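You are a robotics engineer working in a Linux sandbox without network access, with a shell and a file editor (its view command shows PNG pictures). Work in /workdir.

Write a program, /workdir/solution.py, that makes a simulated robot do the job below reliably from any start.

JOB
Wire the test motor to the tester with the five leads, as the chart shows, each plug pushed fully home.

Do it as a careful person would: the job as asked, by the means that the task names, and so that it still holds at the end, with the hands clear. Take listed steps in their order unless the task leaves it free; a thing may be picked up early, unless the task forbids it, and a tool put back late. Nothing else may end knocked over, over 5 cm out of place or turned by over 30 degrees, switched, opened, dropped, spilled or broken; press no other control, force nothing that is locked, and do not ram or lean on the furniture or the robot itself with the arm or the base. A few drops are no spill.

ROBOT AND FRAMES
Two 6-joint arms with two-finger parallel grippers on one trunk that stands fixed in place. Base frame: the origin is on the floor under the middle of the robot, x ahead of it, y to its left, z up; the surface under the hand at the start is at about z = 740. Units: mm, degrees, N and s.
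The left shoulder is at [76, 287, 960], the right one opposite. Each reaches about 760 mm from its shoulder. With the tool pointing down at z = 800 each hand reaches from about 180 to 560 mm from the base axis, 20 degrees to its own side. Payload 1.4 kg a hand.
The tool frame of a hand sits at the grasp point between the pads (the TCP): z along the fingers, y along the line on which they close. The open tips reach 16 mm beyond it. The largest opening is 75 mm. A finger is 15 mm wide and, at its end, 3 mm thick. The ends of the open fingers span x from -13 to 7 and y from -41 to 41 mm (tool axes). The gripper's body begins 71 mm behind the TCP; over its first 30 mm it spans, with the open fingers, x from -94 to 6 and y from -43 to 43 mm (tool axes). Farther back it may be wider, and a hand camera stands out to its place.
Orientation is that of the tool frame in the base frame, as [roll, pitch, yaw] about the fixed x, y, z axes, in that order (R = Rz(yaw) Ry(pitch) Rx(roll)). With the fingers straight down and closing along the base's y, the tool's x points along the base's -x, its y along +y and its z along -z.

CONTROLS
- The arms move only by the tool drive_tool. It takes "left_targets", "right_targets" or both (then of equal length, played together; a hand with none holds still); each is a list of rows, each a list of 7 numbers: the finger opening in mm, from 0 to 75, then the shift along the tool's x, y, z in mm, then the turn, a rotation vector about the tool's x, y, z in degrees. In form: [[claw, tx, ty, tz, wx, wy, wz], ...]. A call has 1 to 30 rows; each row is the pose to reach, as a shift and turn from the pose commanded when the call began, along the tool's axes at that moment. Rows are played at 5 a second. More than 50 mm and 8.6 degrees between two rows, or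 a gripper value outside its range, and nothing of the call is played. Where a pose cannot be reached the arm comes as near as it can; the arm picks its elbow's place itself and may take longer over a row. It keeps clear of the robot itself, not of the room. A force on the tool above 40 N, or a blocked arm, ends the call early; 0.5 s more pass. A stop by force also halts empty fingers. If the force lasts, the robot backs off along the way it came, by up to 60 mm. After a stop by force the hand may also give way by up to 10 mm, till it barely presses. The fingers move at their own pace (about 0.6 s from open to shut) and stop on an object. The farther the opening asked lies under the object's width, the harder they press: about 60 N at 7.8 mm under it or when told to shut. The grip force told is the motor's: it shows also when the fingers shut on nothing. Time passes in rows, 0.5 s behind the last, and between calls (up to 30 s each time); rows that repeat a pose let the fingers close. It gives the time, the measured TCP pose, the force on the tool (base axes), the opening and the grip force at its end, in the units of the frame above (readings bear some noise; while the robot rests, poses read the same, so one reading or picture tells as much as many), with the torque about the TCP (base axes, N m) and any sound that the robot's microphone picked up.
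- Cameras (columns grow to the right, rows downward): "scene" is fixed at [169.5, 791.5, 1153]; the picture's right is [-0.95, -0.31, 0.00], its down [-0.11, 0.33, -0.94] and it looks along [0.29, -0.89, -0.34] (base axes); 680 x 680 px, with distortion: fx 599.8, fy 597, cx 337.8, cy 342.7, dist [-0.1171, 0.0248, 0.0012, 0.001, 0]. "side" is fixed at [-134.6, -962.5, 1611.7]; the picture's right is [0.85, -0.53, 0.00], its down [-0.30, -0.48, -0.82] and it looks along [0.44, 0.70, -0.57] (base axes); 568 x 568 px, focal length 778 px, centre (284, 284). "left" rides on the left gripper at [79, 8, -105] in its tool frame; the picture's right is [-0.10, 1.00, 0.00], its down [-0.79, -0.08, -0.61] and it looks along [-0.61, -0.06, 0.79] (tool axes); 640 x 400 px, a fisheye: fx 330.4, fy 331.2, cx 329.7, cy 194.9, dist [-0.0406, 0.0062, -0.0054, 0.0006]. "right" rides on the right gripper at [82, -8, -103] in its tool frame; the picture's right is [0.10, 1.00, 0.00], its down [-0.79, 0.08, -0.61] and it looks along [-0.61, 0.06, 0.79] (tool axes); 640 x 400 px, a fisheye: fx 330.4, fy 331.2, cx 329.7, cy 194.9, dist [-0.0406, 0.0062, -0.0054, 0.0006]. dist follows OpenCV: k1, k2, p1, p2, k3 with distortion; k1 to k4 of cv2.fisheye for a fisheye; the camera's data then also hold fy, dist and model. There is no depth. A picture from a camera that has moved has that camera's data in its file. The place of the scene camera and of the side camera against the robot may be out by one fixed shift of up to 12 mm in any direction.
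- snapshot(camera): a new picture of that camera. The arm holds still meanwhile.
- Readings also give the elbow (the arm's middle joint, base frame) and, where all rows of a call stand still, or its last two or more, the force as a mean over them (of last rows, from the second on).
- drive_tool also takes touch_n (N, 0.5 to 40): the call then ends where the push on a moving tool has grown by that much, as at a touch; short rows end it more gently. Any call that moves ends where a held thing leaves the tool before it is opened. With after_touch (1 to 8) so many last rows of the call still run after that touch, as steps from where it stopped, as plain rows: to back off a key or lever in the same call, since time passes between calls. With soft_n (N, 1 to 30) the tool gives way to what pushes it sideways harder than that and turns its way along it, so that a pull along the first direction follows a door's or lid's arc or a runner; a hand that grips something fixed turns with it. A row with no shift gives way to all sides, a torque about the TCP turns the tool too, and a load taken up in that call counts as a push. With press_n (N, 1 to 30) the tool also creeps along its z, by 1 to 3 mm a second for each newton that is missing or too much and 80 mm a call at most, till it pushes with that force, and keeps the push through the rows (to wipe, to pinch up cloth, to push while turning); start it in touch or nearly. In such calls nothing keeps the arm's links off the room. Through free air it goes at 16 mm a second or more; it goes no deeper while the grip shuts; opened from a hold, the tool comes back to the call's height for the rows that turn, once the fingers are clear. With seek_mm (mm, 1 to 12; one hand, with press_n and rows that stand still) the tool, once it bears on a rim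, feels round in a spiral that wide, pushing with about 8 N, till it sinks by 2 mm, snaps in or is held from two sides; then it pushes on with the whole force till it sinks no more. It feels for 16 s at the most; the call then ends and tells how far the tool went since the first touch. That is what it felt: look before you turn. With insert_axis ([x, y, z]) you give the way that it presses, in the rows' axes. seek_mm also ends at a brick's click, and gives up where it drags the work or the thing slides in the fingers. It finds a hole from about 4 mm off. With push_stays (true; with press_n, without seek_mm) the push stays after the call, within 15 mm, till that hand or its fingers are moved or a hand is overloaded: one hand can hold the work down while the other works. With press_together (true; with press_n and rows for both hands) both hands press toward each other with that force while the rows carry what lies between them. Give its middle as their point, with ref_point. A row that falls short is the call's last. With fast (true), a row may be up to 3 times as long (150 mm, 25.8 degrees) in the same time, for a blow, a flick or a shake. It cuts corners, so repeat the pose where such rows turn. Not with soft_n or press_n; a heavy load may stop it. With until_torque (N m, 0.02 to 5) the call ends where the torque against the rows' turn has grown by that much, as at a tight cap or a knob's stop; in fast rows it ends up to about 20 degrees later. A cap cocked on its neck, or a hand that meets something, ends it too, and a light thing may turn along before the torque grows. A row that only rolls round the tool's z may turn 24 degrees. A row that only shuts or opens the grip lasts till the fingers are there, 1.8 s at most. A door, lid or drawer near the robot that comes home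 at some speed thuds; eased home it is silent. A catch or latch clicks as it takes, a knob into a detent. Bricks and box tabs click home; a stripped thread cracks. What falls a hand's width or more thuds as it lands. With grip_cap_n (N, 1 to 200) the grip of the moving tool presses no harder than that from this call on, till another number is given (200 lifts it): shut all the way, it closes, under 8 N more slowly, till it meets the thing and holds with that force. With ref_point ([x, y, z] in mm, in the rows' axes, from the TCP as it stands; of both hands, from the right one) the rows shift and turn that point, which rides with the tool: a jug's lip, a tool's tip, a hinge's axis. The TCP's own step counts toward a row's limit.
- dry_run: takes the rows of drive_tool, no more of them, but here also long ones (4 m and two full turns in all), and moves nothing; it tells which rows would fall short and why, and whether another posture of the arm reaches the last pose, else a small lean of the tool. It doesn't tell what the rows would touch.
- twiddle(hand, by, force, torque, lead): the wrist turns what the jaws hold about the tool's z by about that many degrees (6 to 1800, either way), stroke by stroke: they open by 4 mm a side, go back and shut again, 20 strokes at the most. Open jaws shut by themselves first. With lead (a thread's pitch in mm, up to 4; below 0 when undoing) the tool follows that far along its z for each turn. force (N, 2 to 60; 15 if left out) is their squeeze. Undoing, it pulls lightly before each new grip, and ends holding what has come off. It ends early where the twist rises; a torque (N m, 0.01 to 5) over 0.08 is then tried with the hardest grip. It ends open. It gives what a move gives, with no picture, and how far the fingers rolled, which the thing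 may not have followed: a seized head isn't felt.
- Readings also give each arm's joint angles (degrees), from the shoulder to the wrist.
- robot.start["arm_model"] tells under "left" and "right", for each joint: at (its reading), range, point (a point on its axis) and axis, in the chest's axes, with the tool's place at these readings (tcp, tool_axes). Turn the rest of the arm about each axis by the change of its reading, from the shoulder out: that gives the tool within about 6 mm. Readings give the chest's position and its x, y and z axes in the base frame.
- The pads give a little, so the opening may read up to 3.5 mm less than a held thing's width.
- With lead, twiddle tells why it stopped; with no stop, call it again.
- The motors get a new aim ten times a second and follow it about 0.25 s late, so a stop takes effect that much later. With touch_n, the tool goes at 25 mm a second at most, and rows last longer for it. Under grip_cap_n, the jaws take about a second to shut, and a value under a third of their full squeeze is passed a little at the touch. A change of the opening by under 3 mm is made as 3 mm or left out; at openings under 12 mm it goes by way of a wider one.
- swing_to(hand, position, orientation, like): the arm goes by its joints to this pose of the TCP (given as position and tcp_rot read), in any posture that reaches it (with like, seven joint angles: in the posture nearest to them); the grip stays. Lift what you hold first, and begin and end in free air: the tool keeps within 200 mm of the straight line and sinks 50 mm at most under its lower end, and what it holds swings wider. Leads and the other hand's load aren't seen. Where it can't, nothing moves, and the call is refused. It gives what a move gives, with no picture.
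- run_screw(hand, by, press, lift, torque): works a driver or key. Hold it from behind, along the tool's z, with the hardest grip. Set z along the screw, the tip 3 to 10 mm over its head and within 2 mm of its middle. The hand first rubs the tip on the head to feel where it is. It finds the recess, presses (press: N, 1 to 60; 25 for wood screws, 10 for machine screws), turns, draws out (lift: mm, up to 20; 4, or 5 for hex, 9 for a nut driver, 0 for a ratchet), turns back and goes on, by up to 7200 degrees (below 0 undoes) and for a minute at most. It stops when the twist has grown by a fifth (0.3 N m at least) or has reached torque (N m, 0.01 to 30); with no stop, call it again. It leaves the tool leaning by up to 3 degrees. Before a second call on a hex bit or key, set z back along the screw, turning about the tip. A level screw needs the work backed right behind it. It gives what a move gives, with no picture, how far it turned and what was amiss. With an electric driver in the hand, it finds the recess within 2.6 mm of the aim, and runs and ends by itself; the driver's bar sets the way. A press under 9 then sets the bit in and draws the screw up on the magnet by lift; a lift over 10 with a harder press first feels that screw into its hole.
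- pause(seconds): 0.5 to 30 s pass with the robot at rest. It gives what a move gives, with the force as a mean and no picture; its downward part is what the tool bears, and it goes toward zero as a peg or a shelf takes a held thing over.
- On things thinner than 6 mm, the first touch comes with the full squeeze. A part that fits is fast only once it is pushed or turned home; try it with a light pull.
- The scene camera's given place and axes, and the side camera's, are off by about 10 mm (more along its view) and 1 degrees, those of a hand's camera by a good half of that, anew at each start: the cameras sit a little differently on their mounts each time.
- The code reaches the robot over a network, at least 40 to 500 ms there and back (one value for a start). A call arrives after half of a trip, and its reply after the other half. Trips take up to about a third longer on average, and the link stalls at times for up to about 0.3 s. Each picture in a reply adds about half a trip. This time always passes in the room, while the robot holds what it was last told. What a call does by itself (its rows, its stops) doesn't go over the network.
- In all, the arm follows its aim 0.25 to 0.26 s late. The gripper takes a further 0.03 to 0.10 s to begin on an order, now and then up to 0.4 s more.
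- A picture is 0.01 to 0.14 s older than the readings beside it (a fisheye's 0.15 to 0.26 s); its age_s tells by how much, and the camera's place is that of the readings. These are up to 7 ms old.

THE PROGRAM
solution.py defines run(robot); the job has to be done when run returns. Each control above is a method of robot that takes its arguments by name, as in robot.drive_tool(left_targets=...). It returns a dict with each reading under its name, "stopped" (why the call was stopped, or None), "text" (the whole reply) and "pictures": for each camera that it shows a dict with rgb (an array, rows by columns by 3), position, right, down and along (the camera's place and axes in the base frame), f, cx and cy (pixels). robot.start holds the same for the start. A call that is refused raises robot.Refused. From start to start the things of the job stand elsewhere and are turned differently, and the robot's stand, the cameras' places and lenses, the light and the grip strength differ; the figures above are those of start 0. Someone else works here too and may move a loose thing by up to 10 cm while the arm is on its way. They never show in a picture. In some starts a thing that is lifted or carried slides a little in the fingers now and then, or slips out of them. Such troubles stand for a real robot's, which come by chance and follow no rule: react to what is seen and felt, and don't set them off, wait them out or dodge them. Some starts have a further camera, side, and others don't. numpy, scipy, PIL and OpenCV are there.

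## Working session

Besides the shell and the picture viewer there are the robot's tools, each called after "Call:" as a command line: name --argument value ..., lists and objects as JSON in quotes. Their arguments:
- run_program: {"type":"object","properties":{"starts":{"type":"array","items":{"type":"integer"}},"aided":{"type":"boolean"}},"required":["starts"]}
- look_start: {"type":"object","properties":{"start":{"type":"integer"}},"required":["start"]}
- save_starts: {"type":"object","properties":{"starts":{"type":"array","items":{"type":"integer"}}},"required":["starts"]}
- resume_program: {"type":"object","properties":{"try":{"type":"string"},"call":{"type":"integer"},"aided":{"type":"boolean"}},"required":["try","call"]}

Start 0 reads:
time_s: 0.0
left_position: [249.8, 107.5, 1025.6]
left_tcp_rot: [-178.9, 0.0, 179.6]
left_wrist_force: [-0.4, 0.4, -0.8]
left_torque: [-0.04, -0.03, 0.0]
left_finger_gap: 75.0
left_grip_force: 0.0
left_joint angles: [39.1, 6.9, 0.0, 86.9, 85.6, 89.2, 38.7]
left_elbow: [99.8, 266.9, 1221.9]
right_position: [290.1, -169.6, 1025.2]
right_tcp_rot: [-180.0, 0.9, -179.8]
right_wrist_force: [-0.2, -0.1, -0.2]
right_torque: [0.0, -0.03, 0.02]
right_finger_gap: 75.0
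right_grip_force: 0.1
right_joint angles: [25.7, 7.0, 0.0, 86.8, 85.5, 90.4, 25.4]
right_elbow: [107.0, -277.0, 1222.0]
chest position: [0.0, 0.0, 960.0]
chest axes: [[1.0, 0.0, 0.0], [0.0, 1.0, 0.0], [0.0, 0.0, 1.0]]
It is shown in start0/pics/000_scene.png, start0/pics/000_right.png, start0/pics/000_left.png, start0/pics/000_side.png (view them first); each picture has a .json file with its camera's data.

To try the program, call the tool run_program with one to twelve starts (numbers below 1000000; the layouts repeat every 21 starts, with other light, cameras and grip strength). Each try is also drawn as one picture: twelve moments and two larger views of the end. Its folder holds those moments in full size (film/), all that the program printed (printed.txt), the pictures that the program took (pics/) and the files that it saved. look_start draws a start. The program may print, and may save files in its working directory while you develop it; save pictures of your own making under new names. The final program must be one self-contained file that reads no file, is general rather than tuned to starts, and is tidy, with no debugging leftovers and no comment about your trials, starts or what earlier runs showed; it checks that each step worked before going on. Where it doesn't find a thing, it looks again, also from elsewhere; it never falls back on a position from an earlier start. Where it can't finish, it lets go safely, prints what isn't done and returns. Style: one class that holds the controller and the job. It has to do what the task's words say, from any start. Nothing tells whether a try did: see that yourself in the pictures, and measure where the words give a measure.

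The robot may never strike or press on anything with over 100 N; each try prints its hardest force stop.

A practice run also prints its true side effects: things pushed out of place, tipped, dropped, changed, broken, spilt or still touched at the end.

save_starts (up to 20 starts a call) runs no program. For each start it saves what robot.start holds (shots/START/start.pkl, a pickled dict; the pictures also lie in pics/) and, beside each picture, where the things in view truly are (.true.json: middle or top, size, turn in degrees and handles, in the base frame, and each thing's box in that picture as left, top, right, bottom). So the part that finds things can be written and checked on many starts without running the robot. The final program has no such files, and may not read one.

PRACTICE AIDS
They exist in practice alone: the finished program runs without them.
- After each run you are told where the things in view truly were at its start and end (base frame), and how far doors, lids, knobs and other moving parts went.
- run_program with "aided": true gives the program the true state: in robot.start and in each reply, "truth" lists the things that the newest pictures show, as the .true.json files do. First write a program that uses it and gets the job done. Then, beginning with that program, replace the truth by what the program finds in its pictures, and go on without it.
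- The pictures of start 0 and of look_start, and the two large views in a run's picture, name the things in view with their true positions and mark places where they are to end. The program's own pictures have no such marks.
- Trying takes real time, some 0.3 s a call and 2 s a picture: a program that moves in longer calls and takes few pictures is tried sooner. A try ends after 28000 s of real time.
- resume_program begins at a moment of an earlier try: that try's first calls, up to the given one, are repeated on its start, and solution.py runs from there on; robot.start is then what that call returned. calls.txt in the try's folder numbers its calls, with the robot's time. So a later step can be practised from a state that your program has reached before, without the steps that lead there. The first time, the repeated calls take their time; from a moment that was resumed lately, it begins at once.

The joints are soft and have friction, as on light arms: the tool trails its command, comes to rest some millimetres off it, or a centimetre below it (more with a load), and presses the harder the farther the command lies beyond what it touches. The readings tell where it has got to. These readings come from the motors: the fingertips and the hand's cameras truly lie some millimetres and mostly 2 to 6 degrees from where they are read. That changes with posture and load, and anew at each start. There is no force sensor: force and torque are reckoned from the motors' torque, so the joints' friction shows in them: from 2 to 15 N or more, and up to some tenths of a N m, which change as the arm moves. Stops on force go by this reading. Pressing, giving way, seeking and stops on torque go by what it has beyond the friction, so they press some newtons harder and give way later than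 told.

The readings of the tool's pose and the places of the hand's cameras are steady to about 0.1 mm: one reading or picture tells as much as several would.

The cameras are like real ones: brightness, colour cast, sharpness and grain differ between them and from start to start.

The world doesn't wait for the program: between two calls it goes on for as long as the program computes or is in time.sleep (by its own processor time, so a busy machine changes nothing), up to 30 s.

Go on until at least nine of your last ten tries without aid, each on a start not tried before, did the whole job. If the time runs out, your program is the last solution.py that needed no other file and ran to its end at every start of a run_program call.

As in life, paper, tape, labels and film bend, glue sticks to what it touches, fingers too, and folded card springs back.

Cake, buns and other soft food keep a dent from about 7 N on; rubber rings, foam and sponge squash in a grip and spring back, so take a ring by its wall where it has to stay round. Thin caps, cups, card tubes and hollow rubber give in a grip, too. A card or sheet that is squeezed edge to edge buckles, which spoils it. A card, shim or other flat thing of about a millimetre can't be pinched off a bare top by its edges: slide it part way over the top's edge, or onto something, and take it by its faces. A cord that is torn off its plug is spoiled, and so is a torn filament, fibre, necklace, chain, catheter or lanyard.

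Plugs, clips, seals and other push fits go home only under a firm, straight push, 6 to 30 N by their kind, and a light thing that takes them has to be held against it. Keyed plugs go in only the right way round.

```bash
cd /workdir; ls -laR . | head -50; cat start0/pics/*.json; nproc; free -g; python3 -c "import sys, cv2, scipy, numpy; print(sys.version, cv2.__version__, scipy.__version__, numpy.__version__)"
```

```text
.:
total 16
drwxr-xr-x  4 agent agent 4096 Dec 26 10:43 .
drwxr-xr-x 22 root  root  4096 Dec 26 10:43 ..
drwxr-xr-x  2 agent agent 4096 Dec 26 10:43 pics
drwxr-xr-x  3 agent agent 4096 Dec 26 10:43 start0

./pics:
total 8
drwxr-xr-x 2 agent agent 4096 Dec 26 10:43 .
drwxr-xr-x 4 agent agent 4096 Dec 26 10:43 ..

./start0:
total 12
drwxr-xr-x 3 agent agent 4096 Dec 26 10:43 .
drwxr-xr-x 4 agent agent 4096 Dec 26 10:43 ..
drwxr-xr-x 2 agent agent 4096 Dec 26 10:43 pics

./start0/pics:
total 1848
drwxr-xr-x 2 agent agent   4096 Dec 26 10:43 .
drwxr-xr-x 3 agent agent   4096 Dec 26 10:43 ..
-rw-r--r-- 1 agent agent    272 Jan  1  1970 000_left.json
-rw-r--r-- 1 agent agent 354521 Jan  1  1970 000_left.png
-rw-r--r-- 1 agent agent    274 Jan  1  1970 000_right.json
-rw-r--r-- 1 agent agent 399998 Jan  1  1970 000_right.png
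-rw-r--r-- 1 agent agent    272 Jan  1  1970 000_scene.json
-rw-r--r-- 1 agent agent 627915 Jan  1  1970 000_scene.png
-rw-r--r-- 1 agent agent    197 Jan  1  1970 000_side.json
-rw-r--r-- 1 agent agent 475920 Jan  1  1970 000_side.png
{"position": [170.7, 117.5, 1130.9], "right": [0.1035, 0.9944, -0.0196], "down": [0.7872, -0.0699, 0.6127], "along": [0.608, -0.0789, -0.79], "f": 330.4, "cx": 329.7, "cy": 194.9, "fy": 331.2, "dist": [-0.0406, 0.0062, -0.0054, 0.0006], "model": "fisheye", "age_s": 0.171}{"position": [207.1, -177.2, 1126.8], "right": [-0.1015, 0.9949, -0.0022], "down": [0.778, 0.0808, 0.6231], "along": [0.6201, 0.0615, -0.7821], "f": 330.4, "cx": 329.7, "cy": 194.9, "fy": 331.2, "dist": [-0.0406, 0.0062, -0.0054, 0.0006], "model": "fisheye", "age_s": 0.218}{"position": [169.5, 791.5, 1153.0], "right": [-0.9517, -0.307, 0.0], "down": [-0.1059, 0.3283, -0.9386], "along": [0.2881, -0.8933, -0.345], "f": 599.8, "cx": 337.8, "cy": 342.7, "fy": 597.0, "dist": [-0.1171, 0.0248, 0.0012, 0.001, 0], "model": "radial", "age_s": 0.105}{"position": [-134.6, -962.5, 1611.7], "right": [0.8473, -0.5311, 0.0], "down": [-0.3018, -0.4815, -0.8229], "along": [0.437, 0.6972, -0.5683], "f": 778.4, "cx": 284.0, "cy": 284.0, "age_s": 0.085}2
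               total        used        free      shared  buff/cache   available
Mem:               3           0           3           0           0           3
Swap:              0           0           0
3.13.15 (main, Aug  5 2026, 12:25:43) [GCC 15.3.0] 4.12.0 1.16.1 2.3.5
```

View /workdir/start0/pics/000_scene.png

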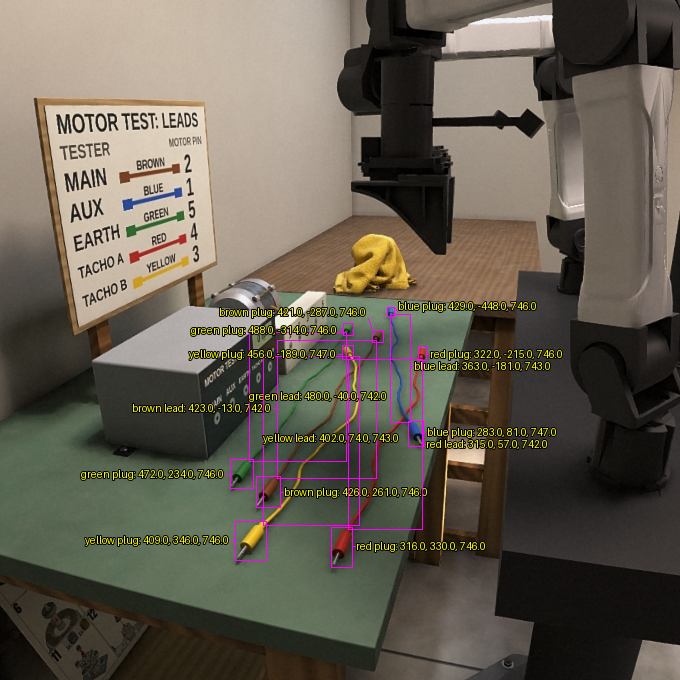

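View /workdir/start0/pics/000_right.png

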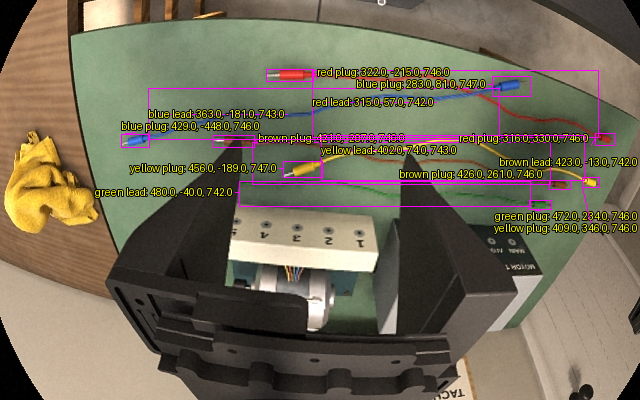

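View /workdir/start0/pics/000_left.png

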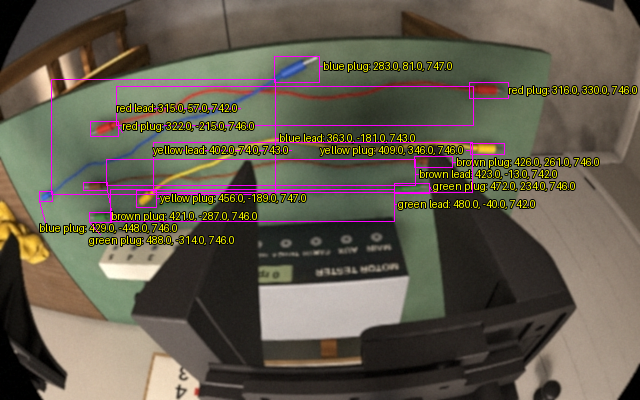

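View /workdir/start0/pics/000_side.png

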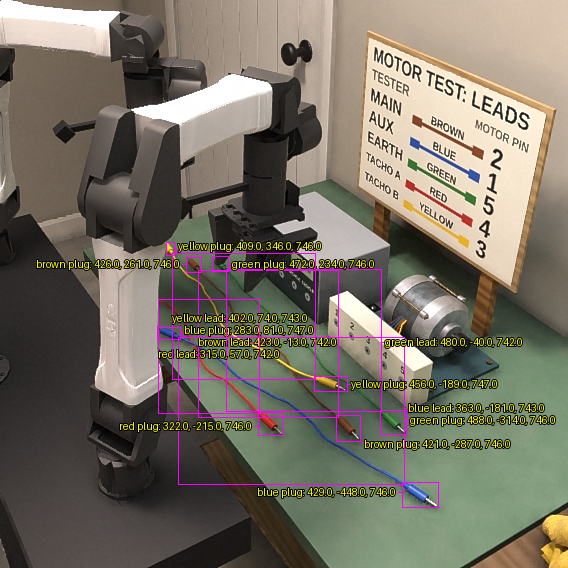

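Call:
save_starts --starts '[0,1,2,3,4,5,6,7,8,9,10,11,12,13,14,15,16,17,18,19]'

```text
shots/0: start.pkl, pics/000_scene.true.json, pics/000_right.true.json, pics/000_left.true.json, pics/000_side.true.json
shots/1: start.pkl, pics/000_scene.true.json, pics/000_right.true.json, pics/000_left.true.json, pics/000_side.true.json
shots/2: start.pkl, pics/000_scene.true.json, pics/000_right.true.json, pics/000_left.true.json, pics/000_side.true.json
shots/3: start.pkl, pics/000_scene.true.json, pics/000_right.true.json, pics/000_left.true.json, pics/000_side.true.json
shots/4: start.pkl, pics/000_scene.true.json, pics/000_right.true.json, pics/000_left.true.json, pics/000_side.true.json
shots/5: start.pkl, pics/000_scene.true.json, pics/000_right.true.json, pics/000_left.true.json, pics/000_side.true.json
shots/6: start.pkl, pics/000_scene.true.json, pics/000_right.true.json, pics/000_left.true.json, pics/000_side.true.json
shots/7: start.pkl, pics/000_scene.true.json, pics/000_right.true.json, pics/000_left.true.json, pics/000_side.true.json
shots/8: start.pkl, pics/000_scene.true.json, pics/000_right.true.json, pics/000_left.true.json, pics/000_side.true.json
shots/9: start.pkl, pics/000_scene.true.json, pics/000_right.true.json, pics/000_left.true.json, pics/000_side.true.json
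shots/10: start.pkl, pics/000_scene.true.json, pics/000_right.true.json, pics/000_left.true.json, pics/000_side.true.json
shots/11: start.pkl, pics/000_scene.true.json, pics/000_right.true.json, pics/000_left.true.json, pics/000_side.true.json
shots/12: start.pkl, pics/000_scene.true.json, pics/000_right.true.json, pics/000_left.true.json, pics/000_side.true.json
shots/13: start.pkl, pics/000_scene.true.json, pics/000_right.true.json, pics/000_left.true.json, pics/000_side.true.json
shots/14: start.pkl, pics/000_scene.true.json, pics/000_right.true.json, pics/000_left.true.json, pics/000_side.true.json
shots/15: start.pkl, pics/000_scene.true.json, pics/000_right.true.json, pics/000_left.true.json, pics/000_side.true.json
shots/16: start.pkl, pics/000_scene.true.json, pics/000_right.true.json, pics/000_left.true.json, pics/000_side.true.json
shots/17: start.pkl, pics/000_scene.true.json, pics/000_right.true.json, pics/000_left.true.json, pics/000_side.true.json
shots/18: start.pkl, pics/000_scene.true.json, pics/000_right.true.json, pics/000_left.true.json, pics/000_side.true.json
shots/19: start.pkl, pics/000_scene.true.json, pics/000_right.true.json, pics/000_left.true.json, pics/000_side.true.json
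```

```bash
cd /workdir; ls -R shots/0 shots/1; cat shots/0/pics/000_scene.true.json; echo; python3 -c "
import pickle
s=pickle.load(open('shots/0/start.pkl','rb'))
for k,v in s.items():
    if k=='pictures':
        for c,p in v.items(): print(c,{a:(b if a!='rgb' else b.shape) for a,b in p.items()})
    else: print(k,':',v)
"
```

```text
shots/0:
pics
start.pkl

shots/0/pics:
000_left.json
000_left.png
000_left.true.json
000_right.json
000_right.png
000_right.true.json
000_scene.json
000_scene.png
000_scene.true.json
000_side.json
000_side.png
000_side.true.json

shots/1:
pics
start.pkl

shots/1/pics:
000_left.json
000_left.png
000_left.true.json
000_right.json
000_right.png
000_right.true.json
000_scene.json
000_scene.png
000_scene.true.json
000_side.json
000_side.png
000_side.true.json
{"time_s": 0.0, "things": [{"name": "brown lead", "centre": [423.0, -13.0, 742.0], "corners": [[425.0, 234.0, 746.0], [421.0, -260.0, 746.0], [421.0, -260.0, 746.0], [425.0, 234.0, 746.0]], "top_z": 746.0, "box": [277, 340, 376, 478]}, {"name": "brown plug", "centre": [426.0, 261.0, 746.0], "size": [13.0, 13.0, 58.0], "yaw": -20.0, "tilt": 90, "foot_top_z": [740.0, 753.0], "box": [256, 476, 280, 507]}, {"name": "brown plug", "centre": [421.0, -287.0, 746.0], "size": [13.0, 13.0, 58.0], "yaw": -18.0, "tilt": 90, "foot_top_z": [740.0, 753.0], "box": [372, 330, 383, 342]}, {"name": "blue lead", "centre": [363.0, -181.0, 743.0], "corners": [[294.0, 56.0, 747.0], [423.0, -421.0, 746.0], [423.0, -421.0, 746.0], [294.0, 56.0, 747.0]], "top_z": 747.0, "box": [390, 314, 410, 422]}, {"name": "blue plug", "centre": [283.0, 81.0, 747.0], "size": [13.0, 13.0, 58.0], "yaw": -167.0, "tilt": 89, "foot_top_z": [739.0, 755.0], "box": [408, 421, 423, 446]}, {"name": "blue plug", "centre": [429.0, -448.0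, 746.0], "size": [13.0, 13.0, 58.0], "yaw": 7.0, "tilt": 90, "foot_top_z": [740.0, 753.0], "box": [387, 307, 394, 316]}, {"name": "green lead", "centre": [480.0, -40.0, 742.0], "corners": [[473.0, 207.0, 746.0], [487.0, -287.0, 746.0], [487.0, -287.0, 746.0], [473.0, 207.0, 746.0]], "top_z": 746.0, "box": [249, 332, 346, 461]}, {"name": "green plug", "centre": [472.0, 234.0, 746.0], "size": [13.0, 13.0, 58.0], "yaw": -4.0, "tilt": 90, "foot_top_z": [740.0, 753.0], "box": [230, 459, 253, 488]}, {"name": "green plug", "centre": [488.0, -314.0, 746.0], "size": [13.0, 13.0, 58.0], "yaw": -166.0, "tilt": 90, "foot_top_z": [740.0, 753.0], "box": [343, 323, 353, 335]}, {"name": "red lead", "centre": [315.0, 57.0, 742.0], "corners": [[317.0, 303.0, 746.0], [320.0, -188.0, 746.0], [320.0, -188.0, 746.0], [317.0, 303.0, 746.0]], "top_z": 746.0, "box": [348, 359, 422, 529]}, {"name": "red plug", "centre": [316.0, 330.0, 746.0], "size": [13.0, 13.0, 58.0], "yaw": -149.0, "tilt": 90, "foot_top_z": [740.0, 753.0], "box": [331, 527, 352, 567]}, {"name": "red plug", "centre": [322.0, -215.0, 746.0], "size": [13.0, 13.0, 58.0], "yaw": 2.0, "tilt": 90, "foot_top_z": [740.0, 753.0], "box": [418, 346, 426, 360]}, {"name": "yellow lead", "centre": [402.0, 74.0, 743.0], "corners": [[407.0, 319.0, 746.0], [443.0, -165.0, 747.0], [443.0, -165.0, 747.0], [407.0, 319.0, 746.0]], "top_z": 747.0, "box": [263, 356, 359, 525]}, {"name": "yellow plug", "centre": [409.0, 346.0, 746.0], "size": [13.0, 13.0, 58.0], "yaw": -158.0, "tilt": 90, "foot_top_z": [740.0, 753.0], "box": [235, 521, 266, 560]}, {"name": "yellow plug", "centre": [456.0, -189.0, 747.0], "size": [13.0, 13.0, 58.0], "yaw": 122.0, "tilt": 89, "foot_top_z": [740.0, 754.0], "box": [342, 345, 353, 359]}]}
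stopped : None
text : time_s: 0.0
left_position: [249.8, 107.5, 1025.6]
left_tcp_rot: [-178.9, 0.0, 179.6]
left_wrist_force: [-0.4, 0.4, -0.8]
left_torque: [-0.04, -0.03, 0.0]
left_finger_gap: 75.0
left_grip_force: 0.0
left_joint angles: [39.1, 6.9, 0.0, 86.9, 85.6, 89.2, 38.7]
left_elbow: [99.8, 266.9, 1221.9]
right_position: [290.1, -169.6, 1025.2]
right_tcp_rot: [-180.0, 0.9, -179.8]
right_wrist_force: [-0.2, -0.1, -0.2]
right_torque: [0.0, -0.03, 0.02]
right_finger_gap: 75.0
right_grip_force: 0.1
right_joint angles: [25.7, 7.0, 0.0, 86.8, 85.5, 90.4, 25.4]
right_elbow: [107.0, -277.0, 1222.0]
chest position: [0.0, 0.0, 960.0]
chest axes: [[1.0, 0.0, 0.0], [0.0, 1.0, 0.0], [0.0, 0.0, 1.0]]
time_s : 0.0
left_position : [249.8, 107.5, 1025.6]
left_tcp_rot : [-178.9, 0.0, 179.6]
left_wrist_force : [-0.4, 0.4, -0.8]
left_torque : [-0.04, -0.03, 0.0]
left_finger_gap : 75.0
left_grip_force : 0.0
left_joint angles : [39.1, 6.9, 0.0, 86.9, 85.6, 89.2, 38.7]
left_elbow : [99.8, 266.9, 1221.9]
right_position : [290.1, -169.6, 1025.2]
right_tcp_rot : [-180.0, 0.9, -179.8]
right_wrist_force : [-0.2, -0.1, -0.2]
right_torque : [0.0, -0.03, 0.02]
right_finger_gap : 75.0
right_grip_force : 0.1
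right_joint angles : [25.7, 7.0, 0.0, 86.8, 85.5, 90.4, 25.4]
right_elbow : [107.0, -277.0, 1222.0]
chest position : [0.0, 0.0, 960.0]
chest axes : [[1.0, 0.0, 0.0], [0.0, 1.0, 0.0], [0.0, 0.0, 1.0]]
scene {'position': array([ 169.5,  791.5, 1153. ]), 'right': array([-0.9517, -0.307 ,  0.    ]), 'down': array([-0.1059,  0.3283, -0.9386]), 'along': array([ 0.2881, -0.8933, -0.345 ]), 'f': 599.8, 'cx': 337.8, 'cy': 342.7, 'fy': 597.0, 'dist': array([-0.1171,  0.0248,  0.0012,  0.001 ,  0.    ]), 'model': 'radial', 'age_s': 0.105, 'rgb': (680, 680, 3)}
right {'position': array([ 207.1, -177.2, 1126.8]), 'right': array([-0.1015,  0.9949, -0.0022]), 'down': array([0.778 , 0.0808, 0.6231]), 'along': array([ 0.6201,  0.0615, -0.7821]), 'f': 330.4, 'cx': 329.7, 'cy': 194.9, 'fy': 331.2, 'dist': array([-0.0406,  0.0062, -0.0054,  0.0006]), 'model': 'fisheye', 'age_s': 0.218, 'rgb': (400, 640, 3)}
left {'position': array([ 170.7,  117.5, 1130.9]), 'right': array([ 0.1035,  0.9944, -0.0196]), 'down': array([ 0.7872, -0.0699,  0.6127]), 'along': array([ 0.608 , -0.0789, -0.79  ]), 'f': 330.4, 'cx': 329.7, 'cy': 194.9, 'fy': 331.2, 'dist': array([-0.0406,  0.0062, -0.0054,  0.0006]), 'model': 'fisheye', 'age_s': 0.171, 'rgb': (400, 640, 3)}
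side {'position': array([-134.6, -962.5, 1611.7]), 'right': array([ 0.8473, -0.5311,  0.    ]), 'down': array([-0.3018, -0.4815, -0.8229]), 'along': array([ 0.437 ,  0.6972, -0.5683]), 'f': 778.4, 'cx': 284.0, 'cy': 284.0, 'age_s': 0.085, 'rgb': (568, 568, 3)}
arm_model : {'left': {'at': [39.08, 6.9, 0.0, 86.85, 85.58, 89.16, 38.73], 'range': [[-148.0, 173.0], [-88.0, 118.0], [0.0, 0.0], [2.0, 175.0], [-88.0, 88.0], [2.0, 178.0], [-118.0, 118.0]], 'point': [[60.0, 300.0, -40.9], [75.5, 287.4, 0.0], [75.5, 287.4, 0.0], [100.1, 267.4, 262.1], [292.9, 110.8, 305.9], [324.3, 85.4, 232.4], [293.6, 109.6, 196.6]], 'axis': [[0.0, 0.0, -1.0], [0.6304, 0.7762, 0.0], [0.0, 0.0, 0.0], [0.6304, 0.7762, 0.0], [0.6304, 0.7762, 0.0], [0.7762, -0.6304, 0.0117], [0.0001, 0.0187, 0.9998]], 'slides': [False, False, False, False, False, False, False], 'tcp': [249.6, 107.4, 65.7], 'tool_axes': [[-1.0, 0.0062, 0.0], [0.0062, 0.9998, -0.0187], [-0.0001, -0.0187, -0.9998]]}, 'right': {'at': [25.67, 6.95, 0.0, 86.76, 85.51, 90.38, 25.45], 'range': [[-148.0, 173.0], [-88.0, 118.0], [0.0, 0.0], [2.0, 175.0], [-88.0, 88.0], [2.0, 178.0], [-118.0, 118.0]], 'point': [[60.0, -300.0, -40.9], [78.0, -291.3, 0.0], [78.0, -291.3, 0.0], [106.8, -277.5, 262.1], [330.7, -169.9, 306.1], [367.2, -152.3, 232.6], [332.1, -169.5, 196.8]], 'axis': [[0.0, 0.0, 1.0], [-0.4332, 0.9013, 0.0], [0.0, 0.0, 0.0], [-0.4332, 0.9013, 0.0], [-0.4332, 0.9013, 0.0], [-0.9012, -0.4332, -0.0135], [0.0151, -0.0002, -0.9999]], 'slides': [False, False, False, False, False, False, False], 'tcp': [290.1, -169.6, 65.1], 'tool_axes': [[-0.9999, -0.0039, -0.0151], [-0.0039, 1.0, -0.0002], [0.0151, -0.0002, -0.9999]]}}
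```

Call:
save_starts --starts '[20,21,22,23,24,25,26,27,28,29,30,31,32,33,34,35,36,37,38,39]'

```text
shots/20: start.pkl, pics/000_scene.true.json, pics/000_right.true.json, pics/000_left.true.json, pics/000_side.true.json
shots/21: start.pkl, pics/000_scene.true.json, pics/000_right.true.json, pics/000_left.true.json, pics/000_side.true.json
shots/22: start.pkl, pics/000_scene.true.json, pics/000_right.true.json, pics/000_left.true.json, pics/000_side.true.json
shots/23: start.pkl, pics/000_scene.true.json, pics/000_right.true.json, pics/000_left.true.json, pics/000_side.true.json
shots/24: start.pkl, pics/000_scene.true.json, pics/000_right.true.json, pics/000_left.true.json, pics/000_side.true.json
shots/25: start.pkl, pics/000_scene.true.json, pics/000_right.true.json, pics/000_left.true.json, pics/000_side.true.json
shots/26: start.pkl, pics/000_scene.true.json, pics/000_right.true.json, pics/000_left.true.json, pics/000_side.true.json
shots/27: start.pkl, pics/000_scene.true.json, pics/000_right.true.json, pics/000_left.true.json, pics/000_side.true.json
shots/28: start.pkl, pics/000_scene.true.json, pics/000_right.true.json, pics/000_left.true.json, pics/000_side.true.json
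shots/29: start.pkl, pics/000_scene.true.json, pics/000_right.true.json, pics/000_left.true.json, pics/000_side.true.json
shots/30: start.pkl, pics/000_scene.true.json, pics/000_right.true.json, pics/000_left.true.json, pics/000_side.true.json
shots/31: start.pkl, pics/000_scene.true.json, pics/000_right.true.json, pics/000_left.true.json, pics/000_side.true.json
shots/32: start.pkl, pics/000_scene.true.json, pics/000_right.true.json, pics/000_left.true.json, pics/000_side.true.json
shots/33: start.pkl, pics/000_scene.true.json, pics/000_right.true.json, pics/000_left.true.json, pics/000_side.true.json
shots/34: start.pkl, pics/000_scene.true.json, pics/000_right.true.json, pics/000_left.true.json, pics/000_side.true.json
shots/35: start.pkl, pics/000_scene.true.json, pics/000_right.true.json, pics/000_left.true.json, pics/000_side.true.json
shots/36: start.pkl, pics/000_scene.true.json, pics/000_right.true.json, pics/000_left.true.json, pics/000_side.true.json
shots/37: start.pkl, pics/000_scene.true.json, pics/000_right.true.json, pics/000_left.true.json, pics/000_side.true.json
shots/38: start.pkl, pics/000_scene.true.json, pics/000_right.true.json, pics/000_left.true.json, pics/000_side.true.json
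shots/39: start.pkl, pics/000_scene.true.json, pics/000_right.true.json, pics/000_left.true.json, pics/000_side.true.json
```

```bash
cd /workdir; mkdir -p dev view; cat > dev/mont.py <<'E'
import sys, cv2, numpy as np
def mont(files, out, cols, scale=1.0, labels=None):
    ims=[cv2.imread(f) if isinstance(f,str) else f for f in files]
    ims=[cv2.resize(i,None,fx=scale,fy=scale,interpolation=cv2.INTER_AREA if scale<1 else cv2.INTER_CUBIC) for i in ims]
    h=max(i.shape[0] for i in ims); w=max(i.shape[1] for i in ims)
    rows=(len(ims)+cols-1)//cols
    M=np.zeros((rows*h,cols*w,3),np.uint8)
    for k,i in enumerate(ims):
        r,c=divmod(k,cols); M[r*h:r*h+i.shape[0],c*w:c*w+i.shape[1]]=i
        if labels: cv2.putText(M,str(labels[k]),(c*w+3,r*h+16),0,0.55,(0,255,255),2)
    cv2.imwrite(out,M)
E
python3 - <<'E'
import sys; sys.path.insert(0,'dev')
from mont import mont
mont([f'shots/{i}/pics/000_scene.png' for i in range(0,12)],'view/a.png',4,0.72,list(range(12)))
mont([f'shots/{i}/pics/000_scene.png' for i in range(12,24)],'view/b.png',4,0.72,list(range(12,24)))
mont([f'shots/{i}/pics/000_side.png' for i in range(0,12)],'view/c.png',4,0.85,list(range(12)))
E
```

```text
(no output)
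```

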